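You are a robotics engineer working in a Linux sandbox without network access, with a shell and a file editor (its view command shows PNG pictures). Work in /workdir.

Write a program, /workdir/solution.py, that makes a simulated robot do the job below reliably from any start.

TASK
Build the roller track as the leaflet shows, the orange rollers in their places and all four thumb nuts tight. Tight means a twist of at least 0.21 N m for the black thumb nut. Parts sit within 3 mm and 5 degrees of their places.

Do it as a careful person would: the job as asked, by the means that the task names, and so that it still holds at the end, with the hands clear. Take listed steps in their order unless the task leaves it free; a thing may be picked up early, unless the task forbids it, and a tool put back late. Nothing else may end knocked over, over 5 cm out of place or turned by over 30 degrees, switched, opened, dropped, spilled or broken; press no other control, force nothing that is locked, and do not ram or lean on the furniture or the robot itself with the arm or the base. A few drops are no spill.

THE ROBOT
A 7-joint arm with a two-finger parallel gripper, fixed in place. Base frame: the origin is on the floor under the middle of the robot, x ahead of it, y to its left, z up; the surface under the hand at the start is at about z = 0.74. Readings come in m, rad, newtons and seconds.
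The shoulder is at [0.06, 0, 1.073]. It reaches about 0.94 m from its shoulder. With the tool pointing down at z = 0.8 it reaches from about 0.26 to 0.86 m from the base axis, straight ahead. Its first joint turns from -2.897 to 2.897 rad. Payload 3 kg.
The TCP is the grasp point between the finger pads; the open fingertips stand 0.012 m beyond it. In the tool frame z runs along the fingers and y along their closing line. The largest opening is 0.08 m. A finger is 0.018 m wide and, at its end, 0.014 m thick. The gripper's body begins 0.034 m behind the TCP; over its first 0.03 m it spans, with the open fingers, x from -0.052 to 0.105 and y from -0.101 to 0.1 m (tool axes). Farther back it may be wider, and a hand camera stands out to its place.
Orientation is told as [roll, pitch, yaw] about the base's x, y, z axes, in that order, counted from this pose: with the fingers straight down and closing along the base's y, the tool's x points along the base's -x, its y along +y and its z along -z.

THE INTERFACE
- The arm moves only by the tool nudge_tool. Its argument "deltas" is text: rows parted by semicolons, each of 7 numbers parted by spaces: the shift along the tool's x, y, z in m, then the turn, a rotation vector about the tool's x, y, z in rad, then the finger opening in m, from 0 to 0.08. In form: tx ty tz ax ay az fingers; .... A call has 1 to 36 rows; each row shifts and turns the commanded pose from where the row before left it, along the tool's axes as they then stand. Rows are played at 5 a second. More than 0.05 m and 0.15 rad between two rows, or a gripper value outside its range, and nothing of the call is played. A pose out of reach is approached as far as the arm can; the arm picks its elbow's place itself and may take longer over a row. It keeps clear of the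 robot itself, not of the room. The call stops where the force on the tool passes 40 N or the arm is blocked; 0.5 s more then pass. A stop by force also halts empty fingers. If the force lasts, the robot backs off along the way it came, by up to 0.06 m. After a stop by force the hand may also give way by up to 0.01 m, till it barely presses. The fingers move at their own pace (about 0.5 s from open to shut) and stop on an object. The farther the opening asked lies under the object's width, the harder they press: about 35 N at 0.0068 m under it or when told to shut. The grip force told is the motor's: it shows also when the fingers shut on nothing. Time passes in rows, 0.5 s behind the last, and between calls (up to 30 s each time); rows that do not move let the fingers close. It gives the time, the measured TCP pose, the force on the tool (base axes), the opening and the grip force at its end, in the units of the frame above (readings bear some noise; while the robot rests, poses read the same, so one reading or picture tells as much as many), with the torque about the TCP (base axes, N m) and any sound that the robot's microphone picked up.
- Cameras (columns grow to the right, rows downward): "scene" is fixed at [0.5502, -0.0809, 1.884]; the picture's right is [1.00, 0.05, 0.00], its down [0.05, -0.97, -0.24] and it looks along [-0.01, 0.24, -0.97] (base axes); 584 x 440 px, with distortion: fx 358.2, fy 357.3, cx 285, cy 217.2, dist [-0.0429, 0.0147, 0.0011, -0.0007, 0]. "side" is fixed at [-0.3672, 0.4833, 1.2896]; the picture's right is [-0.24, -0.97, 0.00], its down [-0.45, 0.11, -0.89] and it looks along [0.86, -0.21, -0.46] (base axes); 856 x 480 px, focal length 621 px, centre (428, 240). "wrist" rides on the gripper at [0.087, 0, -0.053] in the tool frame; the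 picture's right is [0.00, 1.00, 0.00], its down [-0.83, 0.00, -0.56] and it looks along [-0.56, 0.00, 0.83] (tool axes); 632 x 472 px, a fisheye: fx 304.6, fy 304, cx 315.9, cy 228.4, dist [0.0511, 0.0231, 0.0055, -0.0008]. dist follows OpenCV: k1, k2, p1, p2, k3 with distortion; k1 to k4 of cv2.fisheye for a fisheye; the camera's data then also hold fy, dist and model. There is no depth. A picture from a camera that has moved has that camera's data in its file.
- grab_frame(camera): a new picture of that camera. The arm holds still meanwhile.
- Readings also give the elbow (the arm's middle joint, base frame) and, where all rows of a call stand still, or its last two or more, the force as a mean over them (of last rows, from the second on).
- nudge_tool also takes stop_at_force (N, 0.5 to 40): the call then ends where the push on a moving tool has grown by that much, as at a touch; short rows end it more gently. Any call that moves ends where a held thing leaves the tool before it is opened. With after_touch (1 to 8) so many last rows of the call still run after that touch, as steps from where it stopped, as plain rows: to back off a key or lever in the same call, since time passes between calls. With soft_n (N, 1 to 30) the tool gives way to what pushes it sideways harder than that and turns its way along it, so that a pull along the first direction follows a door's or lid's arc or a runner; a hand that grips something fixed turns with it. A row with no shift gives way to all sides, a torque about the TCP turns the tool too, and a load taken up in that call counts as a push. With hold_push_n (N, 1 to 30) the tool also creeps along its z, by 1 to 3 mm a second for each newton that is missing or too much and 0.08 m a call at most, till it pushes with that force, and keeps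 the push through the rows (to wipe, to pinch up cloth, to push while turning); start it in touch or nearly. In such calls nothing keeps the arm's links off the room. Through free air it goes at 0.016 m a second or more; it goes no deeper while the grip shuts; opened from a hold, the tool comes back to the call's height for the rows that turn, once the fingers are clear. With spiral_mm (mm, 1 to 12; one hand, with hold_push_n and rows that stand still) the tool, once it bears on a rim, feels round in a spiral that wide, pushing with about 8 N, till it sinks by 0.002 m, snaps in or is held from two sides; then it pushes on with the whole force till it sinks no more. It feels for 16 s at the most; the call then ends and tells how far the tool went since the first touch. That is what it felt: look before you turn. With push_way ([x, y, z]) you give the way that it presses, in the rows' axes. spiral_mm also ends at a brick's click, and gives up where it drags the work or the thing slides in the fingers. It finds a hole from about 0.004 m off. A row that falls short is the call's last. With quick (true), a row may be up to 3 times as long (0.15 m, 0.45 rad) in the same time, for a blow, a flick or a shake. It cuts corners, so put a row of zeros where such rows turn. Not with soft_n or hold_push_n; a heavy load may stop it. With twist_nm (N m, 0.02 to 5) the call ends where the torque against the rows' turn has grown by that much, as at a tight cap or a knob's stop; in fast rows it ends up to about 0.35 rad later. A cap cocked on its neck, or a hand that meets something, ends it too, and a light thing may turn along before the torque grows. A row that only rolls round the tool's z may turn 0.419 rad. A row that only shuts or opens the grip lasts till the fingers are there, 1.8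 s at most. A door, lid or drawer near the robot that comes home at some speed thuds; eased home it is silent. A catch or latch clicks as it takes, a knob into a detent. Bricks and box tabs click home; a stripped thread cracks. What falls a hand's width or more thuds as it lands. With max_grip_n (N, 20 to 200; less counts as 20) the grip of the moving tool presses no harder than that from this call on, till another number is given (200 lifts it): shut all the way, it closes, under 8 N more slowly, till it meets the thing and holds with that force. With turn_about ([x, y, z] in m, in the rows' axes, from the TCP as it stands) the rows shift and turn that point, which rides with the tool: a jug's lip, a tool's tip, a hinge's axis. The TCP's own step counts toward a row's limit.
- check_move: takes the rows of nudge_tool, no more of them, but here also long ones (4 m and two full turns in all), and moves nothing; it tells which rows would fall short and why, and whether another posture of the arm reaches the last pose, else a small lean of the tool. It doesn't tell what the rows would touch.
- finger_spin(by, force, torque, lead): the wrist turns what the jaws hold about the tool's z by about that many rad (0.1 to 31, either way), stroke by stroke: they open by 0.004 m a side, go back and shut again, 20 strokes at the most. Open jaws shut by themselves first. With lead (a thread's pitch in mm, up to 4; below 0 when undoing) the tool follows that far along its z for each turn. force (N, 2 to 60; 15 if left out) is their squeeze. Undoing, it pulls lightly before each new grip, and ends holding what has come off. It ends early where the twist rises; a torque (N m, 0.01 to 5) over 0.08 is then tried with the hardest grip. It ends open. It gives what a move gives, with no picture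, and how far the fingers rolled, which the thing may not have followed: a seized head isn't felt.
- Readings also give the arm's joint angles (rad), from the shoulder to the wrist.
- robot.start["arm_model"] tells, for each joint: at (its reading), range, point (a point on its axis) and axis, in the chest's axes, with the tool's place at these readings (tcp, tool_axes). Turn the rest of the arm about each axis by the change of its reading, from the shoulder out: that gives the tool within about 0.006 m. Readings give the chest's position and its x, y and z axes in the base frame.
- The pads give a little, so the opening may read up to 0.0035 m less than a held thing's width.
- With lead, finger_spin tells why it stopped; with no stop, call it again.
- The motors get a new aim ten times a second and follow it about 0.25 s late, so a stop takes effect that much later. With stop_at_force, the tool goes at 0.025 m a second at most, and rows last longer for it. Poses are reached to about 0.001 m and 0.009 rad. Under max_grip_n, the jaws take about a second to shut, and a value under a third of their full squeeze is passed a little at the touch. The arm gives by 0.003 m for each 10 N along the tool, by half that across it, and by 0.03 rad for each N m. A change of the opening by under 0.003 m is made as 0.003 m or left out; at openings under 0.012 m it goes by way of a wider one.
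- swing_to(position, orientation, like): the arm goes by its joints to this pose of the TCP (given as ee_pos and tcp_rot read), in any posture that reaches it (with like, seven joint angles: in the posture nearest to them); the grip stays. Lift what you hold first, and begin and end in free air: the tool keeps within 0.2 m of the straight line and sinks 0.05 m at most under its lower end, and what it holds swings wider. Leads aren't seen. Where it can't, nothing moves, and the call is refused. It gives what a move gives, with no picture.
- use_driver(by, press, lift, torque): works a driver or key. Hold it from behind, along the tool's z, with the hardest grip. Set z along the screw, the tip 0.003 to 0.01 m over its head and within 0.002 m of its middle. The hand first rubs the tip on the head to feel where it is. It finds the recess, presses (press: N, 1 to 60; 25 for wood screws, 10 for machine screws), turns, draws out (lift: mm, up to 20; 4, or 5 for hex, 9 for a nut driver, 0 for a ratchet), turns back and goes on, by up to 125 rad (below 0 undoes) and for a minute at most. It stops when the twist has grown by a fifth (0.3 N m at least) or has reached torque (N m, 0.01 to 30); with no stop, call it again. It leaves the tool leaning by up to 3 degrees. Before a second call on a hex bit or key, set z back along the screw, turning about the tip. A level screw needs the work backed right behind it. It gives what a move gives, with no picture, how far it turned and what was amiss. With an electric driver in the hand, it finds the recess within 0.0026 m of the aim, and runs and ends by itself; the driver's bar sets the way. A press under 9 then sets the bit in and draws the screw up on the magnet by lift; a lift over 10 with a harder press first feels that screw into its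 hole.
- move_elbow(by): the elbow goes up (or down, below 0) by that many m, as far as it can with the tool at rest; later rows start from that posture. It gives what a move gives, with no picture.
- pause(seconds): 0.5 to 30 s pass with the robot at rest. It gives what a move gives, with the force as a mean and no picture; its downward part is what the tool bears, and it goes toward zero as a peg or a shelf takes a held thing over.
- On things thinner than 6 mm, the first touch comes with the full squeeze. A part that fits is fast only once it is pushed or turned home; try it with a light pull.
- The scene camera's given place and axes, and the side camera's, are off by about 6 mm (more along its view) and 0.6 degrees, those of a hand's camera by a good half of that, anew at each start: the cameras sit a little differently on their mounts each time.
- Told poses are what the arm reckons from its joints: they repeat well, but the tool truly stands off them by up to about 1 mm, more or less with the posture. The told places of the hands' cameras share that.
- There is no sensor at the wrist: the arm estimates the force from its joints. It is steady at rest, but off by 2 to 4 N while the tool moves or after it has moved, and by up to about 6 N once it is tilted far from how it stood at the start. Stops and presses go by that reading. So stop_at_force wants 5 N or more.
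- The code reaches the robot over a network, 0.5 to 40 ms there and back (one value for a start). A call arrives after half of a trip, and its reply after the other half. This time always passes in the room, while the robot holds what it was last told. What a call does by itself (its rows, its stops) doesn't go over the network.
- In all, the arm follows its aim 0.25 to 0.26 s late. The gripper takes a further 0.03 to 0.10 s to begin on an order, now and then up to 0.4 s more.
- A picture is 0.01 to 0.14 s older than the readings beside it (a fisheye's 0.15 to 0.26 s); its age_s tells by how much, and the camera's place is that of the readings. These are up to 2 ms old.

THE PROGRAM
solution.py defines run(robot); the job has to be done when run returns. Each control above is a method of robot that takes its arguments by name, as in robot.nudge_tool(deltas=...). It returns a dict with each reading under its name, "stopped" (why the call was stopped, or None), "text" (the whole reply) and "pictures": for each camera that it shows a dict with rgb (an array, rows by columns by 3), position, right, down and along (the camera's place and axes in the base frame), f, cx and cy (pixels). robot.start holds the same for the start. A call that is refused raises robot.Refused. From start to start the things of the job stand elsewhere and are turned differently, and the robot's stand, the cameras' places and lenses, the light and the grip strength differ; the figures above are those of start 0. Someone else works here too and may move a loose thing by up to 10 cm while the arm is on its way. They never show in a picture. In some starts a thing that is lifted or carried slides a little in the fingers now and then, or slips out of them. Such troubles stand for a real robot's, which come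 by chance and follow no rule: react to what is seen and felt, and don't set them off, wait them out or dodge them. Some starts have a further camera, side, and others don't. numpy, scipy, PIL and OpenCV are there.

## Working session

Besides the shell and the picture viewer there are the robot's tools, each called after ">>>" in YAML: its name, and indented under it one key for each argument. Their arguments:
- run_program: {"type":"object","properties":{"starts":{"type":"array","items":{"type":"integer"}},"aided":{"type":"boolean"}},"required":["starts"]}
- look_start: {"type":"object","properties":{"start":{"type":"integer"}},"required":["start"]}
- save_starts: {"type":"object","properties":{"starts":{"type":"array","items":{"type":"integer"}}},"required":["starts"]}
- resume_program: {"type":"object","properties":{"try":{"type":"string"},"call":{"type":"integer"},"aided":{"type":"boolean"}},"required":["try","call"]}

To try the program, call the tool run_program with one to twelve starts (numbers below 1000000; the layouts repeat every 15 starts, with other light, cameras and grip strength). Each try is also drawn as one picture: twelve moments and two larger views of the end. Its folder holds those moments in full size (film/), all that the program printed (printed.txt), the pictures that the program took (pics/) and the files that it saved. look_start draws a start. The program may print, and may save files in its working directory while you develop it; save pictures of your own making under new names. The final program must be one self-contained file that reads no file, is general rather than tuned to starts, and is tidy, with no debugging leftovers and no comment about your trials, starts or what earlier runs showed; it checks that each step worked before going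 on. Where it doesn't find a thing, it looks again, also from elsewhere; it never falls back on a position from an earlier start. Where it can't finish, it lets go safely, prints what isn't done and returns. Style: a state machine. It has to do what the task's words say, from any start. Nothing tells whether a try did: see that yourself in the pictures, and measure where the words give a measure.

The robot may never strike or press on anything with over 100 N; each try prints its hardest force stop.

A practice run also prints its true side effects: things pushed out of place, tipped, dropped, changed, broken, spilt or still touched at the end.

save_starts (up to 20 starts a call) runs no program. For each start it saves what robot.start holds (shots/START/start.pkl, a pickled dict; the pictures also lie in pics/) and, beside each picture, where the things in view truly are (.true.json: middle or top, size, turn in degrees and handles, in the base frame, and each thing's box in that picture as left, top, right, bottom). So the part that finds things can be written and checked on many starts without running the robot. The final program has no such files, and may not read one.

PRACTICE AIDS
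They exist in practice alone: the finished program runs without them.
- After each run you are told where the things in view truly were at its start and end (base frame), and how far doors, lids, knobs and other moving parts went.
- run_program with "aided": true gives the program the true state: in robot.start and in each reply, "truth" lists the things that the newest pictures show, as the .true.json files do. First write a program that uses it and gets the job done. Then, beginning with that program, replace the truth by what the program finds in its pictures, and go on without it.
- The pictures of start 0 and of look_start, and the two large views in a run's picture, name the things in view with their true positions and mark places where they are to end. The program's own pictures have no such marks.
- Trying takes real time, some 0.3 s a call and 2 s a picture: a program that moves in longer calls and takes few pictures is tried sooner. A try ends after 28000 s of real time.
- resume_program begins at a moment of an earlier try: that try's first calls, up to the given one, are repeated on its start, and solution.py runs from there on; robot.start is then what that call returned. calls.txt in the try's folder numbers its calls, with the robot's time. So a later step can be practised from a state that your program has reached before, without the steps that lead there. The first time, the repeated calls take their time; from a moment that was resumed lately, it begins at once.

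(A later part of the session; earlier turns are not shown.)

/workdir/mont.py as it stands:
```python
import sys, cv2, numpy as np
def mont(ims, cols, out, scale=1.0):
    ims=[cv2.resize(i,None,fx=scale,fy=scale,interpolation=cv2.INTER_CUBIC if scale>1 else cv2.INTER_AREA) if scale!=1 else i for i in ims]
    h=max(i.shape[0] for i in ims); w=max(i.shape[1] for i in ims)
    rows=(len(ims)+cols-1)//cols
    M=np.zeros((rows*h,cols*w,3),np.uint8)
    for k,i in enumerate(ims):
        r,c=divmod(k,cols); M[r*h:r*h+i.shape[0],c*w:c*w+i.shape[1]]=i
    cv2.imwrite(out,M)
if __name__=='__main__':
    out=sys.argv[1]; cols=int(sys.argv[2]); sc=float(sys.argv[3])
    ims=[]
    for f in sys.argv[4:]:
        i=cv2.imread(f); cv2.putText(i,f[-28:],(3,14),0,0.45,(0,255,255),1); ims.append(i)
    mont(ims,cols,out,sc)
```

View /workdir/v/a.png

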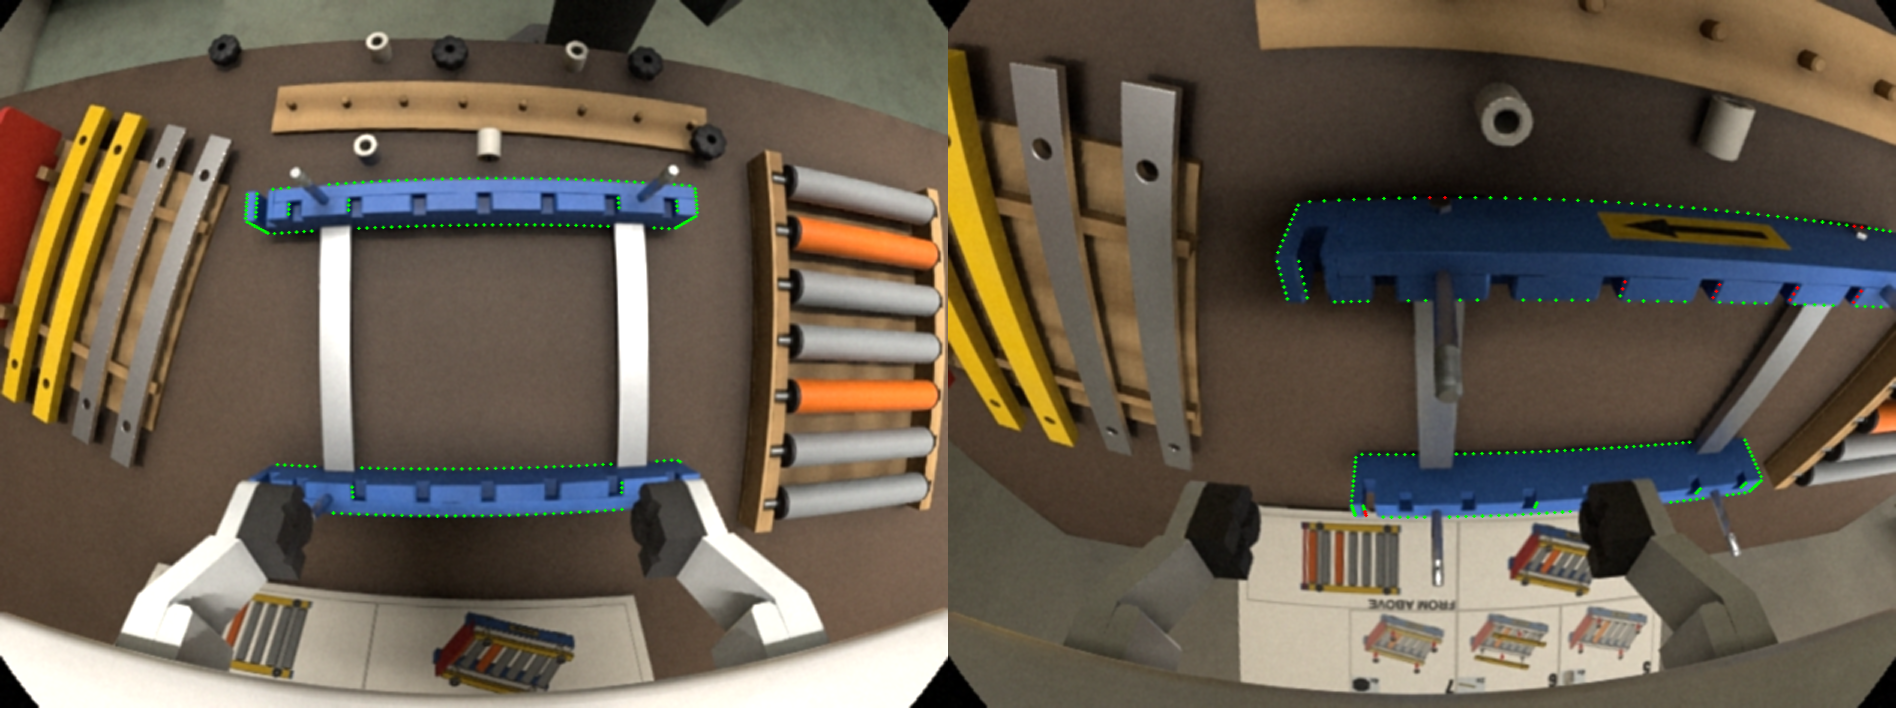

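```bash
cd /workdir && ls && cat src/a_geometry.py
```

```text
arm0.py
ba.py
cal0.npz
dev.py
ex1.py
fit0.npy
fitdim.py
geo.py
leaf.py
mont.py
mount0.npy
ortho.py
pics
reach.py
runs
shots
solution.py
src
start0
tr.py
v
import copy
from dataclasses import dataclass, field

import cv2
import numpy as np
from scipy.ndimage import map_coordinates, maximum_filter
from scipy.spatial.transform import Rotation

# ------------------------------------------------------------------ geometry

X, Y, Z = np.eye(3)
DEG = np.pi / 180
FINGERS_DOWN = np.diag([-1.0, 1.0, -1.0])


def turn(vector):
    return Rotation.from_rotvec(vector).as_matrix()


def turn_of(matrix):
    return Rotation.from_matrix(matrix).as_rotvec()


def pose(place=(0, 0, 0), axes=np.eye(3)):
    result = np.eye(4)
    result[:3, :3], result[:3, 3] = axes, place
    return result


def flat_pose(place, yaw):
    return pose(place, turn(Z * yaw))


def inverse(a):
    return pose(-a[:3, :3].T @ a[:3, 3], a[:3, :3].T)


def apply(a, points):
    return np.asarray(points) @ a[:3, :3].T + a[:3, 3]


def shifted(a, step):
    return pose(a[:3, 3] + step, a[:3, :3])


def changed(a, step):
    """The pose after a shift and a turn along and about its own axes."""
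    return a @ pose(step[:3], turn(step[3:6]))


def yaw_of(a):
    return np.arctan2(a[1, 0], a[0, 0])


def wrap(angle):
    return (angle + np.pi) % (2 * np.pi) - np.pi


def heading(yaw):
    return np.array([np.cos(yaw), np.sin(yaw), 0.0])


def unit(vectors):
    return vectors / np.maximum(np.linalg.norm(vectors, axis=-1, keepdims=True), 1e-12)


def gap(a, b):
    """The level distance between two points."""
    return float(np.hypot(a[0] - b[0], a[1] - b[1]))


def hand_axes(yaw, tilt=0.0, lean=0.0):
    """Tool axes: the camera faces along yaw, tilt raises its side, lean swings the fingers to the left."""
    return turn(Z * yaw) @ turn(X * lean) @ turn(Y * tilt) @ FINGERS_DOWN


@dataclass
class Box:
    pose: np.ndarray
    half: np.ndarray

    @staticmethod
    def spanning(xs, ys, zs):
        ends = np.array([xs, ys, zs], float)
        return Box(pose(ends.mean(1)), abs(ends[:, 1] - ends[:, 0]) / 2)

    def at(self, carrier):
        return Box(carrier @ self.pose, self.half)

    def grown(self, margin):
        return Box(self.pose, self.half + margin)

    def distance(self, points):
        """Signed distances of the points from the surface."""
        over = abs(apply(inverse(self.pose), points)) - self.half
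        return np.linalg.norm(np.maximum(over, 0), axis=-1) + np.minimum(over.max(-1), 0)

    def blocks(self, eye, points, beyond=1.0):
        """Which sight lines from the eye to the points, prolonged by that factor, meet the box."""
        into = inverse(self.pose)
        start = apply(into, eye)
        way = apply(into, points) - start
        way = np.where(abs(way) < 1e-12, 1e-12, way)
        a, b = (-self.half - start) / way, (self.half - start) / way
        enter, leave = np.minimum(a, b).max(-1), np.maximum(a, b).min(-1)
        return (enter < leave) & (enter < beyond) & (leave > 0)

    def skin(self, step):
        """Points all over the surface."""
        grid = np.stack(np.meshgrid(*[np.linspace(-h, h, int(2 * h / step) + 2) for h in self.half]), -1)
        grid = grid.reshape(-1, 3)
        return apply(self.pose, grid[np.isclose(abs(grid), self.half).any(1)])


def hidden(boxes, eye, points, beyond=1.0):
    result = np.zeros(np.shape(points)[:-1], bool)
    for box in boxes:
        result |= box.blocks(eye, points, beyond)
    return result


# ------------------------------------------------------------------ the robot's build

SHOULDER = np.array([0.06, 0.0, 1.073])
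FINGERTIP = 0.012
CAMERA_IN_HAND = pose([0.0866, 0.0, -0.0532], np.array([[0, -0.827, -0.5622], [1, 0, 0], [0, -0.5622, 0.827]]))
HAND_BODY = [Box.spanning((-0.023, 0.023), (-0.102, 0.102), (-0.050, -0.034)),
             Box.spanning((-0.029, 0.029), (-0.104, 0.104), (-0.100, -0.050))]
HAND_FITTINGS = [Box.spanning((-0.053, -0.025), (-0.018, 0.018), (-0.085, -0.041)),
                 Box.spanning((0.073, 0.114), (-0.015, 0.015), (-0.087, -0.046)),
                 Box.spanning((0.025, 0.080), (-0.008, 0.008), (-0.100, -0.068)),
                 Box.spanning((-0.050, 0.050), (-0.050, 0.050), (-0.220, -0.100))]


def finger_boxes(opening):
    boxes = []
    for side in (-1, 1):
        for thick, ys, zs in ((0.009, (0.0, 0.0145), (-0.006, FINGERTIP)), (0.010, (0.006, 0.021), (-0.015, -0.004)),
                              (0.011, (0.012, 0.027), (-0.034, -0.013))):
            boxes.append(Box.spanning((-thick, thick), side * (opening / 2 + np.array(ys)), zs))
    return boxes


def reach_left(tool):
    """How much farther the arm could stretch at this pose of the tool."""
    wrist = tool[:3, 3] - 0.207 * tool[:3, 2] - SHOULDER
    along = wrist @ tool[:3, 2]
    return 0.7194 - np.hypot(np.sqrt(wrist @ wrist - along ** 2) - 0.088, along)


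def bearing(place):
    """The direction from the shoulder to a place."""
    return np.arctan2(place[1] - SHOULDER[1], place[0] - SHOULDER[0])


def wrist_turn(tool):
    """How far the hand is turned from facing away from the shoulder, counted the way its last joint can go."""
    across = tool[:3, 1]
    facing = np.arctan2(-across[0], across[1]) - bearing(tool[:3, 3] - 0.207 * tool[:3, 2])
    return wrap(facing - 0.785) + 0.785
```

```bash
cd /workdir && cat src/b_view.py src/c_shapes.py dev.py
```

```text
# ------------------------------------------------------------------ pictures and edge fitting

BLUE = (-1.0, 0.0, 1.0)
YELLOW = (0.0, 1.0, -1.6)
RED = (1.0, -2.0, 0.0)
BRIGHT = (0.5, 0.5, 0.5)
ANY = (0.0, 0.0, 0.0)


class View:
    """A picture with its camera. For the wrist camera, mount is its true pose within its told pose."""

    def __init__(self, picture, mount=np.eye(4), opening=None):
        axes = np.array([picture["right"], picture["down"], picture["along"]], float).T
        self.told = pose(picture["position"], Rotation.from_matrix(axes).as_matrix())
        self.pose = self.told @ mount
        self.focal = np.array([picture["f"], picture.get("fy", picture["f"])], float)
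        self.centre = np.array([picture["cx"], picture["cy"]], float)
        self.dist = np.array(picture.get("dist", np.zeros(5)), float)
        self.fisheye = picture.get("model") == "fisheye"
        self.image = cv2.GaussianBlur(np.asarray(picture["rgb"], np.float32), (0, 0), 0.7)
        self.tool = None if opening is None else self.told @ inverse(CAMERA_IN_HAND)
        self.opening = opening
        self.covers = []
        if opening is not None:
            self.covers = [box.grown(0.0008).at(self.tool) for box in finger_boxes(opening)]
            self.covers += [box.grown(0.002).at(self.tool) for box in HAND_BODY]

    @property
    def eye(self):
        return self.pose[:3, 3]

    def moved(self, new_pose):
        other = copy.copy(self)
        other.pose = new_pose
        return other

    def project(self, points):
        x, y, z = np.moveaxis(apply(inverse(self.pose), points), -1, 0)
        k = self.dist
        if self.fisheye:
            radius = np.hypot(x, y) + 1e-12
            angle = np.minimum(np.arctan2(radius, z), 1.5)
            scale = angle * np.polyval([k[3], k[2], k[1], k[0], 1], angle ** 2) / radius
            a, b = x * scale, y * scale
        else:
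            z = np.maximum(z, 0.6 * np.hypot(x, y) + 1e-6)
            a, b = x / z, y / z
            r2 = a * a + b * b
            scale = np.polyval([k[4], k[1], k[0], 1], r2)
            a, b = (a * scale + 2 * k[2] * a * b + k[3] * (r2 + 2 * a * a),
                    b * scale + k[2] * (r2 + 2 * b * b) + 2 * k[3] * a * b)
        return np.stack([a, b], -1) * self.focal + self.centre

    def holds(self, pixels, border=3):
        """Which pixels lie within the picture."""
        size = np.array(self.image.shape[1::-1])
        inside = ((pixels > border) & (pixels < size - 1 - border)).all(-1)
        if self.fisheye:
            inside &= np.linalg.norm(pixels - self.centre, axis=-1) < 1.17 * self.focal[0] - border
        return inside

    def sees(self, points, covers=()):
        return self.holds(self.project(points)) & ~hidden([*self.covers, *covers], self.eye, points)

    def colours(self, pixels):
        pixels = np.asarray(pixels)
        return np.stack([map_coordinates(self.image[..., c], [pixels[..., 1], pixels[..., 0]], order=1,
                                         mode="nearest") for c in range(3)], -1)


@dataclass
class Edges:
    """Sample points on a shape's visible edges, in its own axes."""
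    points: np.ndarray
    along: np.ndarray
    inward: np.ndarray
    colour: np.ndarray   # the mix of red, green and blue that is stronger on the inward side, or ANY
    group: np.ndarray

    @staticmethod
    def line(a, b, inward, count, colour=ANY, group=0):
        a, b = np.array(a, float), np.array(b, float)
        share = (np.arange(count)[:, None] + 0.7) / (count + 0.4)
        return Edges(a + share * (b - a), np.tile(unit(b - a), (count, 1)), np.tile(inward, (count, 1)),
                     np.tile(colour, (count, 1)), np.full(count, group))

    @staticmethod
    def circle(middle, axis, radius, count, colour=ANY, group=0, side=0):
        """A rim. Inward is toward its middle or, with side, along its axis."""
        u = unit(np.cross(axis, Y))
        angle = (np.arange(count)[:, None] + 0.5) * 2 * np.pi / count
        spoke = np.cos(angle) * u + np.sin(angle) * np.cross(axis, u)
        return Edges(middle + radius * spoke, np.cross(axis, spoke), np.tile(side * axis, (count, 1)) if side else -spoke,
                     np.tile(colour, (count, 1)), np.full(count, group))

    @staticmethod
    def flanks(eye, axis, ends, radius, count, colour=ANY, groups=(0, 1)):
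        """The two outlines of a cylinder about an axis through the origin."""
        toward = eye - (eye @ axis) * axis
        cosine = min(radius / max(np.linalg.norm(toward), 1e-6), 0.99)
        lines = []
        for sign, group in zip((-1, 1), groups):
            spoke = cosine * unit(toward) + sign * np.sqrt(1 - cosine ** 2) * np.cross(axis, unit(toward))
            lines.append(Edges.line(ends[0] * axis + radius * spoke, ends[1] * axis + radius * spoke, -spoke, count,
                                    colour, group))
        return Edges.joined(lines)

    @staticmethod
    def joined(parts):
        return Edges(*[np.concatenate(values) for values in zip(*[vars(part).values() for part in parts])])

    def only(self, keep):
        return Edges(*[values[keep] for values in vars(self).values()])

    def outward(self, eye):
        """Directions across the edges and across the sight lines, pointing off the inward side."""
        across = unit(np.cross(self.points - eye, self.along))
        return across * -np.sign((across * self.inward).sum(1))[:, None]


def edges_in_view(view, outline, place, covers=()):
    """The edges that the view shows of a shape at this pose, with their pixels and outward normals."""
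    eye = apply(inverse(place), view.eye)
    edges = outline(eye)
    outward = edges.outward(eye)
    margin = outward * np.linalg.norm(edges.points - eye, axis=1)[:, None] * 2 / view.focal[0]
    keep = view.sees(apply(place, edges.points + margin), covers) & view.sees(apply(place, edges.points - margin), covers)
    edges, outward = edges.only(keep), outward[keep]
    pixels = view.project(apply(place, edges.points))
    normals = unit(view.project(apply(place, edges.points + 1e-4 * edges.along)) - pixels)[:, ::-1] * [1, -1]
    normals *= np.sign(((view.project(apply(place, edges.points + 1e-4 * outward)) - pixels) * normals).sum(1))[:, None]
    return edges, pixels, normals


def edge_strength(view, edges, pixels, normals, reach):
    """How much like its edge the picture looks across each sample point: offsets in pixels, and strengths."""
    offsets = np.arange(-reach - 1, reach + 1.01, 0.5)
    spots = pixels[:, None] + offsets[None, :, None] * normals[:, None]
    sideways = normals[:, None, ::-1] * [1, -1]
    profile = sum(view.colours(spots + k * sideways) for k in (-1, 0, 1)) / 3
    drop = profile[:, :-4] - profile[:, 4:]
    level = (profile[:, :-4] + profile[:, 4:]).mean(-1) / 2
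    strength = np.where(edges.colour.any(1)[:, None], np.einsum("nsc,nc->ns", drop, edges.colour),
                        np.linalg.norm(drop, axis=-1))
    return offsets[2:-2], strength / np.sqrt(level + 20) * view.holds(spots[:, 2:-2], 1)


@dataclass
class Matches:
    edges: Edges
    pixels: np.ndarray
    normals: np.ndarray
    weights: np.ndarray

    def misses(self, view, place):
        return ((view.project(apply(place, self.edges.points)) - self.pixels) * self.normals).sum(1)


def match_edges(view, outline, place, reach, covers=()):
    """For each visible sample point, the best edge in the picture within reach pixels of it."""
    edges, pixels, normals = edges_in_view(view, outline, place, covers)
    offsets, strength = edge_strength(view, edges, pixels, normals, reach + 0.5)
    left, middle, right = strength[:, :-2], strength[:, 1:-1], strength[:, 2:]
    peaks = np.where((middle >= left) & (middle > right), middle, 0)
    best = np.argmax(peaks * np.exp(-0.5 * (offsets[1:-1] / reach) ** 2), axis=1)
    a, b, c, height = (values[np.arange(len(best)), best] for values in (left, middle, right, peaks))
    found = offsets[1:-1][best] + np.clip(0.25 * (a - c) / np.minimum(a - 2 * b + c, -1e-9), -0.5, 0.5)
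    return Matches(edges, pixels + found[:, None] * normals, normals, np.clip(height - 0.4, 0, 1))


def solve(misses, weights, start, spread, noise):
    """Robust least squares. misses(x) are in pixels, and x is held to zero with these standard deviations."""
    x = start.copy()
    now = misses(x)
    slopes = np.stack([(misses(x + 1e-5 * step) - now) / 1e-5 for step in np.eye(len(x))], 1)
    for _ in range(6):
        rest = now + slopes @ (x - start)
        trust = weights / (1 + (rest / noise) ** 2) ** 2
        normal = slopes.T @ (slopes * trust[:, None]) + np.diag(1 / spread ** 2)
        x -= np.linalg.solve(normal, slopes.T @ (trust * rest) + x / spread ** 2)
    return x, np.sqrt(np.diag(np.linalg.inv(normal)))


@dataclass
class Fit:
    pose: np.ndarray
    doubt: np.ndarray    # standard deviations of its shifts and turns
    hits: np.ndarray     # for each sample point, how well an edge lies on it
    groups: np.ndarray

    def share(self, *groups):
        """The share of the visible sample points (of these groups) that lie on an edge."""
        hits = self.hits[np.isin(self.groups, groups)] if groups else self.hits
        return float(hits.sum() / max(len(hits), 4))


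def fit_pose(views, outline, guess, spread, reaches=(6, 4, 2.5, 1.5, 1.5), covers=(), start=None):
    """Lays a shape's edges onto the pictures. It may leave the guess by spread along and about its own axes."""
    x = np.zeros(6) if start is None else np.array(start, float)
    spread = np.maximum(spread, 1e-6)
    for reach in reaches:
        matches = [match_edges(view, outline, changed(guess, x), reach, covers) for view in views]
        weights = np.concatenate([m.weights for m in matches])

        def misses(step):
            return np.concatenate([m.misses(view, changed(guess, step)) for m, view in zip(matches, views)])

        x, doubt = solve(misses, weights, x, spread, 0.6 * reach)
    hits = np.minimum(2 * weights, 1) * (abs(misses(x)) < 1.2)
    return Fit(changed(guess, x), doubt, hits, np.concatenate([m.edges.group for m in matches]))


def search_pose(view, outline, guess, steps, covers=(), reach=40):
    """Scores many small changes of a pose (rows of steps) by the edges that they meet, group by group."""
    edges, pixels, normals = edges_in_view(view, outline, guess, covers)
    if len(pixels) < 5:
        return np.zeros(len(steps))
    offsets, strength = edge_strength(view, edges, pixels, normals, reach)
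    strength = np.tanh(np.maximum(maximum_filter(strength, (1, 3)), 0) / 2.5)
    slopes = np.stack([((view.project(apply(changed(guess, 1e-4 * step), edges.points)) - pixels) * normals).sum(1)
                       for step in np.eye(6)]) / 1e-4
    index = np.clip(np.round((steps @ slopes - offsets[0]) * 2).astype(int), 0, len(offsets) - 1)
    met = strength[np.arange(len(pixels)), index]
    weights = 1 / np.sqrt(np.bincount(edges.group)[edges.group] + 4)
    return met @ weights / weights.sum()


def step_grid(**ranges):
    """Rows of pose changes, such as x=(limit, step), for the shifts x, y, z and the turns roll, pitch, yaw."""
    axes = []
    for name in ("x", "y", "z", "roll", "pitch", "yaw"):
        limit, step = ranges.get(name, (0, 1))
        axes.append(np.arange(-round(limit / step), round(limit / step) + 1) * step)
    return np.stack(np.meshgrid(*axes), -1).reshape(-1, 6)


# ------------------------------------------------------------------ the track's frame

TABLE = 0.740
# The frame's own axes: the origin lies in the middle of its bars' top faces, x runs toward the end stop's slot.
FRAME_HEIGHT = 0.045
FRAME_END, BAR_INNER, BAR_OUTER, BAR_DEPTH = 0.161, 0.092, 0.114, 0.041
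NOTCHES = -0.009 + 0.044 * np.arange(-3, 4)
SLOT = 0.149
STUDS = [np.array([x, y, 0.0]) for y in (-0.103, 0.103) for x in (-0.119, 0.101)]
STUD_TOP = 0.054
BARS = [Box.spanning((-FRAME_END, FRAME_END), (side * BAR_INNER, side * BAR_OUTER), (-BAR_DEPTH, 0)) for side in (-1, 1)]
STUD_BOXES = [Box(pose(stud + Z * STUD_TOP / 2), np.array([0.0045, 0.0045, STUD_TOP / 2])) for stud in STUDS]
CROSS_BARS = [Box.spanning((x - 0.0125, x + 0.0125), (-BAR_INNER, BAR_INNER), (-0.041, -0.024)) for x in (-0.119, 0.101)]
LONG_EDGE, END_EDGE, NOTCH_EDGE, SLOT_EDGE = range(4)


def frame_edges():
    lines = []
    cuts = [-FRAME_END, *[x + side * 0.0043 for x in NOTCHES for side in (-1, 1)], SLOT - 0.0043]
    for s in (-1, 1):
        inner, outer = s * BAR_INNER, s * BAR_OUTER
        lines.append(Edges.line((-FRAME_END, outer, 0), (cuts[-1], outer, 0), (0, -s, -1), 50, BLUE))
        for y, way in ((inner, s), (outer, -s)):
            lines.append(Edges.line((-FRAME_END, y, -BAR_DEPTH), (FRAME_END, y, -BAR_DEPTH), (0, way, 1), 50, BLUE))
        for a, b in zip(cuts[::2], cuts[1::2]):
            lines.append(Edges.line((a, inner, 0), (b, inner, 0), (0, s, -1), 5, BLUE))
        for x, way in ((-FRAME_END, 1), (FRAME_END, -1)):
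            for z, up in ((0, -1), (-BAR_DEPTH, 1)):
                lines.append(Edges.line((x, inner, z), (x, outer, z), (way, 0, up), 7, BLUE, END_EDGE))
            for y, across in ((inner, s), (outer, -s)):
                lines.append(Edges.line((x, y, -BAR_DEPTH), (x, y, 0), (way, across, 0), 10, BLUE, END_EDGE))
        for way in (-1, 1):
            for x in NOTCHES + way * 0.0043:
                lines.append(Edges.line((x, inner, 0), (x, s * 0.104, 0), way * X, 3, (0, 0, 1), NOTCH_EDGE))
            x = SLOT + way * 0.0039
            lines.append(Edges.line((x, inner, 0), (x, outer, 0), way * X, 6, (0, 0, 1), SLOT_EDGE))
    return Edges.joined(lines)


FRAME_EDGES = frame_edges()


def frame_outline(eye):
    """The blue bars' outline, and the rims of the notch walls that face the eye."""
    edges = FRAME_EDGES
    sight = edges.points - eye
    beside = edges.outward(eye)
    outline = ~hidden(BARS, eye, edges.points + 0.0002 * beside, 9)
    outline &= ~hidden(BARS, eye, edges.points + 0.01 * np.linalg.norm(sight, axis=1)[:, None] * beside, 9)
    facing = (sight * edges.inward).sum(1) > 0.25 * abs(sight[:, 2])
    keep = np.where(edges.group < NOTCH_EDGE, outline, facing)
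    return edges.only(keep & ~hidden(STUD_BOXES + CROSS_BARS, eye, edges.points - 0.002 * unit(sight)))


def calibrate(views, frame):
    """Finds the wrist camera's true mount, and the frame's pose, from pictures of the frame from several sides."""
    spread = np.r_[[0.006] * 3, [0.015] * 3, 0.05, 0.05, 0.01, 0.002, 0.002, 0.1, [0.0003] * 3 * len(views)]
    x = np.zeros(len(spread))

    def placed(x):
        return [view.moved(shifted(changed(view.told, x[:6]), x[12 + 3 * k:15 + 3 * k])) for k, view in enumerate(views)]

    for reach in (9, 6, 4, 2.5, 1.5, 1.5):
        matches = [match_edges(view, frame_outline, changed(frame, x[6:12]), reach) for view in placed(x)]

        def misses(x):
            return np.concatenate([m.misses(view, changed(frame, x[6:12])) for m, view in zip(matches, placed(x))])

        weights = np.concatenate([m.weights for m in matches])
        x, doubt = solve(misses, weights, x, spread, 0.6 * reach)
    share = np.mean(np.minimum(2 * weights, 1) * (abs(misses(x)) < 1.2))
    return changed(np.eye(4), x[:6]), changed(frame, x[6:12]), share

import sys,glob,json,pickle,os,time
sys.path.insert(0,'/workdir')
exec(''.join(open(f).read() for f in sorted(glob.glob('/workdir/src/[a-y]_*.py'))))
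from mont import mont
np.set_printoptions(suppress=True,linewidth=160)
def pic(path):
    d=json.load(open(path.replace('.png','.json'))); d['rgb']=cv2.imread(path)[...,::-1]; return d
def show(view,items,scale=2,gain=1.5,crop=None,covers=()):
    im=cv2.resize(cv2.convertScaleAbs(view.image[...,::-1],alpha=gain),None,fx=scale,fy=scale,interpolation=cv2.INTER_CUBIC)
    for outline,place in items:
        m=match_edges(view,outline,place,1.5,covers); px=view.project(apply(place,m.edges.points)); ok=(m.weights>0.2)&(abs(m.misses(view,place))<1.2)
        for p,o in zip(px,ok): cv2.circle(im,tuple(np.round(((p+.5)*scale-.5)*8).astype(int).tolist()),9,(0,255,0) if o else (0,0,255),-1,cv2.LINE_AA,3)
    if crop: im=im[int(crop[1]*scale):int(crop[3]*scale),int(crop[0]*scale):int(crop[2]*scale)]
    return im
```

```bash
cd /workdir && cat arm0.py ex1.py; ls runs runs/*; cat shots/0/pics/000_scene.true.json | head -c 5000
```

```text
class Arm:
    def __init__(s,robot):
        s.r=robot; s.take(robot.start); s.g=0.08
    def take(s,o):
        s.o=o; s.p=np.array(o['ee_pos']); s.R=rot_of(o['tcp_rot']); return o
    def rows(s,p,R,g,step=0.045,rs=0.14,p0=None,Ra=None):
        p0=s.p if p0 is None else p0; Ra=s.R if Ra is None else Ra
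        rv=Rot.from_matrix(Ra.T@R).as_rotvec(); d=p-p0
        n=max(1,int(np.ceil(np.linalg.norm(d)/step)),int(np.ceil(np.linalg.norm(rv)/rs)))
        out=[];Rk=Ra
        for k in range(n):
            out.append(list(Rk.T@d/n)+list(rv/n)+[g]); Rk=Rk@Rot.from_rotvec(rv/n).as_matrix()
        return out
    def play(s,rows,**k):
        for i in range(0,len(rows),36):
            o=s.take(s.r.nudge_tool(deltas='; '.join(' '.join('%.5f'%v for v in r) for r in rows[i:i+36]),**k))
        return o
    def go(s,p,R=None,g=None,step=0.045,**k):
        R=s.R if R is None else R
        if g is not None: s.g=g
        p=np.array(p,float)
        o=s.play(s.rows(p,R,s.g,step),**k)
        print('go',np.round(p,4),'err',np.round((s.p-p)*1e3,1),np.round(Rot.from_matrix(s.R@R.T).as_rotvec(),3),o['stopped'],o['force'],o['width'],o['joint angles'],list(o.get('pictures',{})))
        return o
    def look(s,cam='wrist'):
        o=s.r.grab_frame(camera=cam); return o
def down(yaw,pitch=0.0):
    return Rot.from_euler('z',yaw).as_matrix()@Rot.from_euler('y',pitch).as_matrix()@R0
def run(robot):
    a=Arm(robot)
    c=Cam(robot.start['pictures']['side']); al=c.R[2]; yaw=np.arctan2(al[1],al[0])
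    a.go([0.3,0.4,1.1],down(1.0))
    p=np.array([-0.08,0.42,1.16])
    def shot(p,R,g=0.08):
        a.go(p,R,g); a.play([[0]*6+[g]]*3); a.look('side'); print('POSE',a.p.tolist(),a.o['tcp_rot'])
    a.go([0.1,0.45,1.16],down(1.5))
    shot(p,down(yaw+np.pi/2)); shot(p,down(yaw+np.pi/2,0),0.03); a.look()
    shot(p,down(yaw+np.pi),0.03)
    shot(p,down(yaw+np.pi),0.0); a.look()
    shot(p,down(yaw+np.pi/2),0.03)
    shot(p,down(yaw),0.03)
    a.go([0.3,0.4,1.1],down(1.0))
    for t in ([0.9,0.3,0.84],[0.82,0.25,0.84]):
        print(robot.check_move(deltas='; '.join(' '.join('%.4f'%v for v in r) for r in a.rows(np.array(t),down(0.4),0.08,step=9,rs=9)))['text'])
runs:
002_start1
003_start0
005_start0
006_start0

runs/002_start1:
pics

runs/003_start0:
calls.txt
film
film.png
pics
printed.txt
solution.py

runs/005_start0:
calls.txt
film
film.png
pics
printed.txt
solution.py

runs/006_start0:
calls.txt
film
film.png
pics
printed.txt
solution.py
{"time_s": 0.0, "things": [{"name": "track frame", "centre": [0.593, 0.303, 0.789], "size": [0.322, 0.228, 0.099], "yaw": -42.0, "tilt": 0, "foot_top_z": [0.74, 0.839], "box": [253, 129, 373, 245]}, {"name": "grey track roller", "centre": [0.248, 0.436, 0.766], "size": [0.028, 0.028, 0.206], "yaw": 46.0, "tilt": 90, "foot_top_z": [0.752, 0.78], "box": [192, 122, 232, 164]}, {"name": "grey track roller", "centre": [0.31, 0.499, 0.766], "size": [0.028, 0.028, 0.206], "yaw": 46.0, "tilt": 90, "foot_top_z": [0.752, 0.78], "box": [212, 106, 252, 148]}, {"name": "grey track roller", "centre": [0.341, 0.53, 0.766], "size": [0.028, 0.028, 0.206], "yaw": 46.0, "tilt": 90, "foot_top_z": [0.752, 0.78], "box": [222, 99, 262, 139]}, {"name": "grey track roller", "centre": [0.402, 0.593, 0.766], "size": [0.028, 0.028, 0.206], "yaw": 46.0, "tilt":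 90, "foot_top_z": [0.752, 0.78], "box": [241, 84, 281, 124]}, {"name": "orange brake roller", "centre": [0.279, 0.468, 0.766], "size": [0.028, 0.028, 0.206], "yaw": 46.0, "tilt": 90, "foot_top_z": [0.752, 0.78], "box": [203, 114, 242, 156]}, {"name": "grey track roller", "centre": [0.433, 0.625, 0.766], "size": [0.028, 0.028, 0.206], "yaw": 46.0, "tilt": 90, "foot_top_z": [0.752, 0.78], "box": [250, 76, 291, 116]}, {"name": "orange brake roller", "centre": [0.372, 0.562, 0.766], "size": [0.028, 0.028, 0.206], "yaw": 46.0, "tilt": 90, "foot_top_z": [0.752, 0.78], "box": [231, 91, 271, 132]}, {"name": "axle keeper", "centre": [0.757, 0.104, 0.757], "size": [0.29, 0.022, 0.006], "yaw": 28.0, "tilt": 0, "foot_top_z": [0.754, 0.76], "box": [318, 227, 403, 271]}, {"name": "yellow guide rail", "centre": [0.804, 0.016, 0.76], "size": [0.29, 0.022, 0.012], "yaw": 28.0, "tilt": 0, "foot_top_z": [0.754, 0.766], "box": [332, 255, 419, 301]}, {"name": "axle keeper", "centre": [0.781, 0.06, 0.757], "size": [0.29, 0.022, 0.006], "yaw": 28.0, "tilt": 0, "foot_top_z": [0.754, 0.76], "box": [325, 242, 410, 286]}, {"name": "yellow guide rail", "centre": [0.828, -0.028, 0.76], "size": [0.29, 0.022, 0.012], "yaw": 28.0, "tilt": 0, "foot_top_z": [0.754, 0.766], "box": [339, 270, 426, 316]}, {"name": "red end stop", "centre": [0.852, -0.075, 0.784], "size": [0.228, 0.008, 0.075], "yaw": 28.0, "tilt": 0, "foot_top_z": [0.746, 0.821], "box": [357, 292, 431, 327]}, {"name": "white spacer", "centre": [0.483, 0.067, 0.751], "size": [0.018, 0.018, 0.022], "yaw": -81.0, "tilt": 0, "foot_top_z": [0.74, 0.762], "box": [271, 252, 276, 259]}, {"name": "white spacer", "centre": [0.479, 0.196, 0.749], "size": [0.018, 0.018, 0.022], "yaw": -43.0, "tilt": 90, "foot_top_z": [0.738, 0.76], "box": [271, 212, 279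, 221]}, {"name": "white spacer", "centre": [0.55, 0.136, 0.751], "size": [0.018, 0.018, 0.022], "yaw": 137.0, "tilt": 0, "foot_top_z": [0.74, 0.762], "box": [293, 232, 299, 238]}]}
```

View /workdir/start0/pics/000_scene.png

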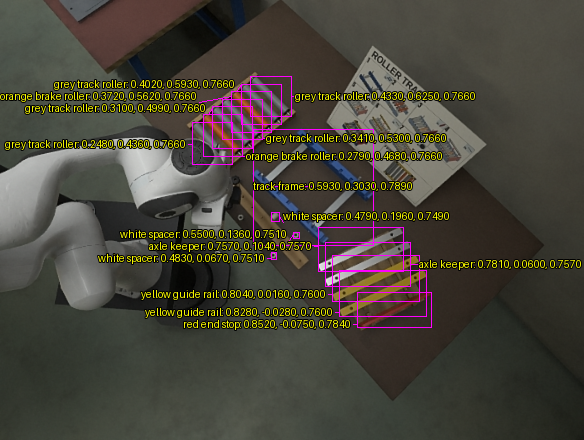

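View /workdir/start0/pics/000_wrist.png

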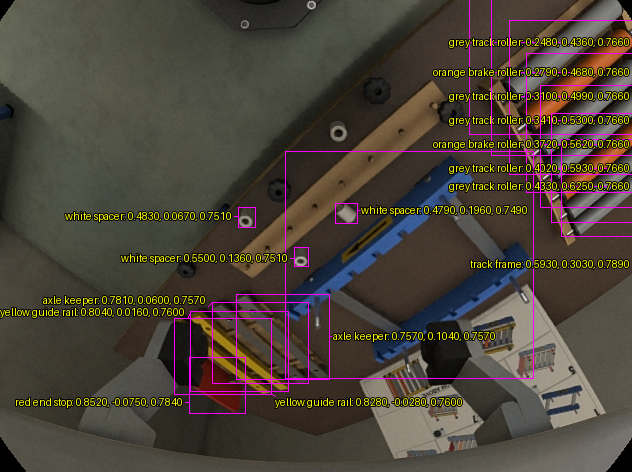

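```bash
cd /workdir && cat ortho.py mont.py; ls runs/005_start0/pics runs/003_start0/pics; head -c 1500 runs/005_start0/calls.txt
```

```text
from geo import *
from ba import mount
def ortho(f,org,ex,ey,xr,yr,res,x=None,gain=1.7,grid=0.01):
    c,im=load(f)
    if x is not None: c=mount(c,x)
    xs=np.arange(xr[0],xr[1],res);ys=np.arange(yr[1],yr[0],-res)
    X,Y=np.meshgrid(xs,ys); P=np.array(org)+X[...,None]*np.array(ex)+Y[...,None]*np.array(ey)
    m=c.proj(P).astype(np.float32); o=cv2.convertScaleAbs(cv2.remap(im,m[...,0],m[...,1],cv2.INTER_CUBIC),alpha=gain)
    for g in np.arange(np.ceil(xr[0]/grid),xr[1]/grid):
        for h in np.arange(np.ceil(yr[0]/grid),yr[1]/grid):
            cv2.circle(o,(int(round((g*grid-xr[0])/res)),int(round((yr[1]-h*grid)/res))),1 if (g%5 or h%5) else 2,(0,255,0) if (g%5 or h%5) else (0,0,255),-1)
    return o
import sys, cv2, numpy as np
def mont(ims, cols, out, scale=1.0):
    ims=[cv2.resize(i,None,fx=scale,fy=scale,interpolation=cv2.INTER_CUBIC if scale>1 else cv2.INTER_AREA) if scale!=1 else i for i in ims]
    h=max(i.shape[0] for i in ims); w=max(i.shape[1] for i in ims)
    rows=(len(ims)+cols-1)//cols
    M=np.zeros((rows*h,cols*w,3),np.uint8)
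    for k,i in enumerate(ims):
        r,c=divmod(k,cols); M[r*h:r*h+i.shape[0],c*w:c*w+i.shape[1]]=i
    cv2.imwrite(out,M)
if __name__=='__main__':
    out=sys.argv[1]; cols=int(sys.argv[2]); sc=float(sys.argv[3])
    ims=[]
    for f in sys.argv[4:]:
        i=cv2.imread(f); cv2.putText(i,f[-28:],(3,14),0,0.45,(0,255,255),1); ims.append(i)
    mont(ims,cols,out,sc)
runs/003_start0/pics:
000_scene.json
000_scene.png
000_side.json
000_side.png
000_wrist.json
000_wrist.png
002_wrist.json
002_wrist.png
004_wrist.json
004_wrist.png
007_wrist.json
007_wrist.png
009_wrist.json
009_wrist.png
011_wrist.json
011_wrist.png
013_wrist.json
013_wrist.png
015_wrist.json
015_wrist.png
018_wrist.json
018_wrist.png
020_wrist.json
020_wrist.png
022_wrist.json
022_wrist.png
024_wrist.json
024_wrist.png
027_wrist.json
027_wrist.png
029_wrist.json
029_wrist.png
030_scene.json
030_scene.png

runs/005_start0/pics:
000_scene.json
000_scene.png
000_side.json
000_side.png
000_wrist.json
000_wrist.png
048_wrist.json
048_wrist.png
051_wrist.json
051_wrist.png
053_wrist.json
053_wrist.png
056_wrist.json
056_wrist.png
058_wrist.json
058_wrist.png
061_wrist.json
061_wrist.png
063_wrist.json
063_wrist.png
066_wrist.json
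066_wrist.png
068_wrist.json
068_wrist.png
070_wrist.json
070_wrist.png
073_wrist.json
073_wrist.png
075_wrist.json
075_wrist.png
077_wrist.json
077_wrist.png
080_wrist.json
080_wrist.png
082_wrist.json
082_wrist.png
084_wrist.json
084_wrist.png
087_wrist.json
087_wrist.png
089_wrist.json
089_wrist.png
092_wrist.json
092_wrist.png
094_wrist.json
094_wrist.png
096_wrist.json
096_wrist.png
099_wrist.json
099_wrist.png
101_wrist.json
101_wrist.png
1 2.0 s nudge_tool
2 2.9 s nudge_tool
3 3.8 s nudge_tool
4 5.3 s pause
5 6.2 s nudge_tool
6 7.2 s nudge_tool
7 8.1 s nudge_tool
8 9.0 s nudge_tool
9 9.9 s nudge_tool
10 10.8 s nudge_tool
11 11.7 s nudge_tool
12 12.7 s nudge_tool
13 13.6 s nudge_tool
14 14.9 s nudge_tool
15 15.8 s nudge_tool
16 16.7 s nudge_tool
17 18.2 s pause
18 19.1 s nudge_tool
19 20.1 s nudge_tool
20 21.0 s nudge_tool
21 21.9 s nudge_tool
22 22.8 s nudge_tool
23 23.7 s nudge_tool
24 24.6 s nudge_tool
25 25.6 s nudge_tool
26 26.5 s nudge_tool
27 29.4 s nudge_tool
28 30.3 s nudge_tool
29 31.2 s nudge_tool
30 32.7 s pause
31 33.6 s nudge_tool
32 34.6 s nudge_tool
33 35.5 s nudge_tool
34 36.4 s nudge_tool
35 37.3 s nudge_tool
36 38.2 s nudge_tool
37 39.1 s nudge_tool
38 40.1 s nudge_tool
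39 41.0 s nudge_tool
40 44.5 s nudge_tool
41 44.5 s grab_frame
42 48.0 s nudge_tool
43 48.0 s grab_frame
44 50.6 s nudge_tool
45 50.6 s grab_frame
46 55.4 s nudge_tool
47 55.4 s grab_frame
48 58.9 s nudge_tool
49 58.9 s grab_frame
50 61.5 s nudge_tool
51 61.5 s grab_frame
52 64.0 s nudge_tool
53 64.0 s grab_frame
54 67.5 s nudge_tool
55 67.5 s grab_frame
56 69.5 s nudge_tool
57 69.5 s grab_frame
58 71.0 s nudge_tool
59 71.0 s grab_frame
60 73.6 s nudge_tool
61 73.6 s grab_frame
62 75.3 s nudge_tool
63 75.3 s grab_frame
64 78.3 s nudge_tool
65 78.3 s grab_frame
66 80.5 s nudge_tool
67 80.5 s grab_frame
68 82.6 s nudge_tool
69 82.6 s grab_frame
70 85.2 s nudge_tool
71 85.2 s grab_frame
72 87.6 s nudge_tool
73 87.6 s grab_frame
```

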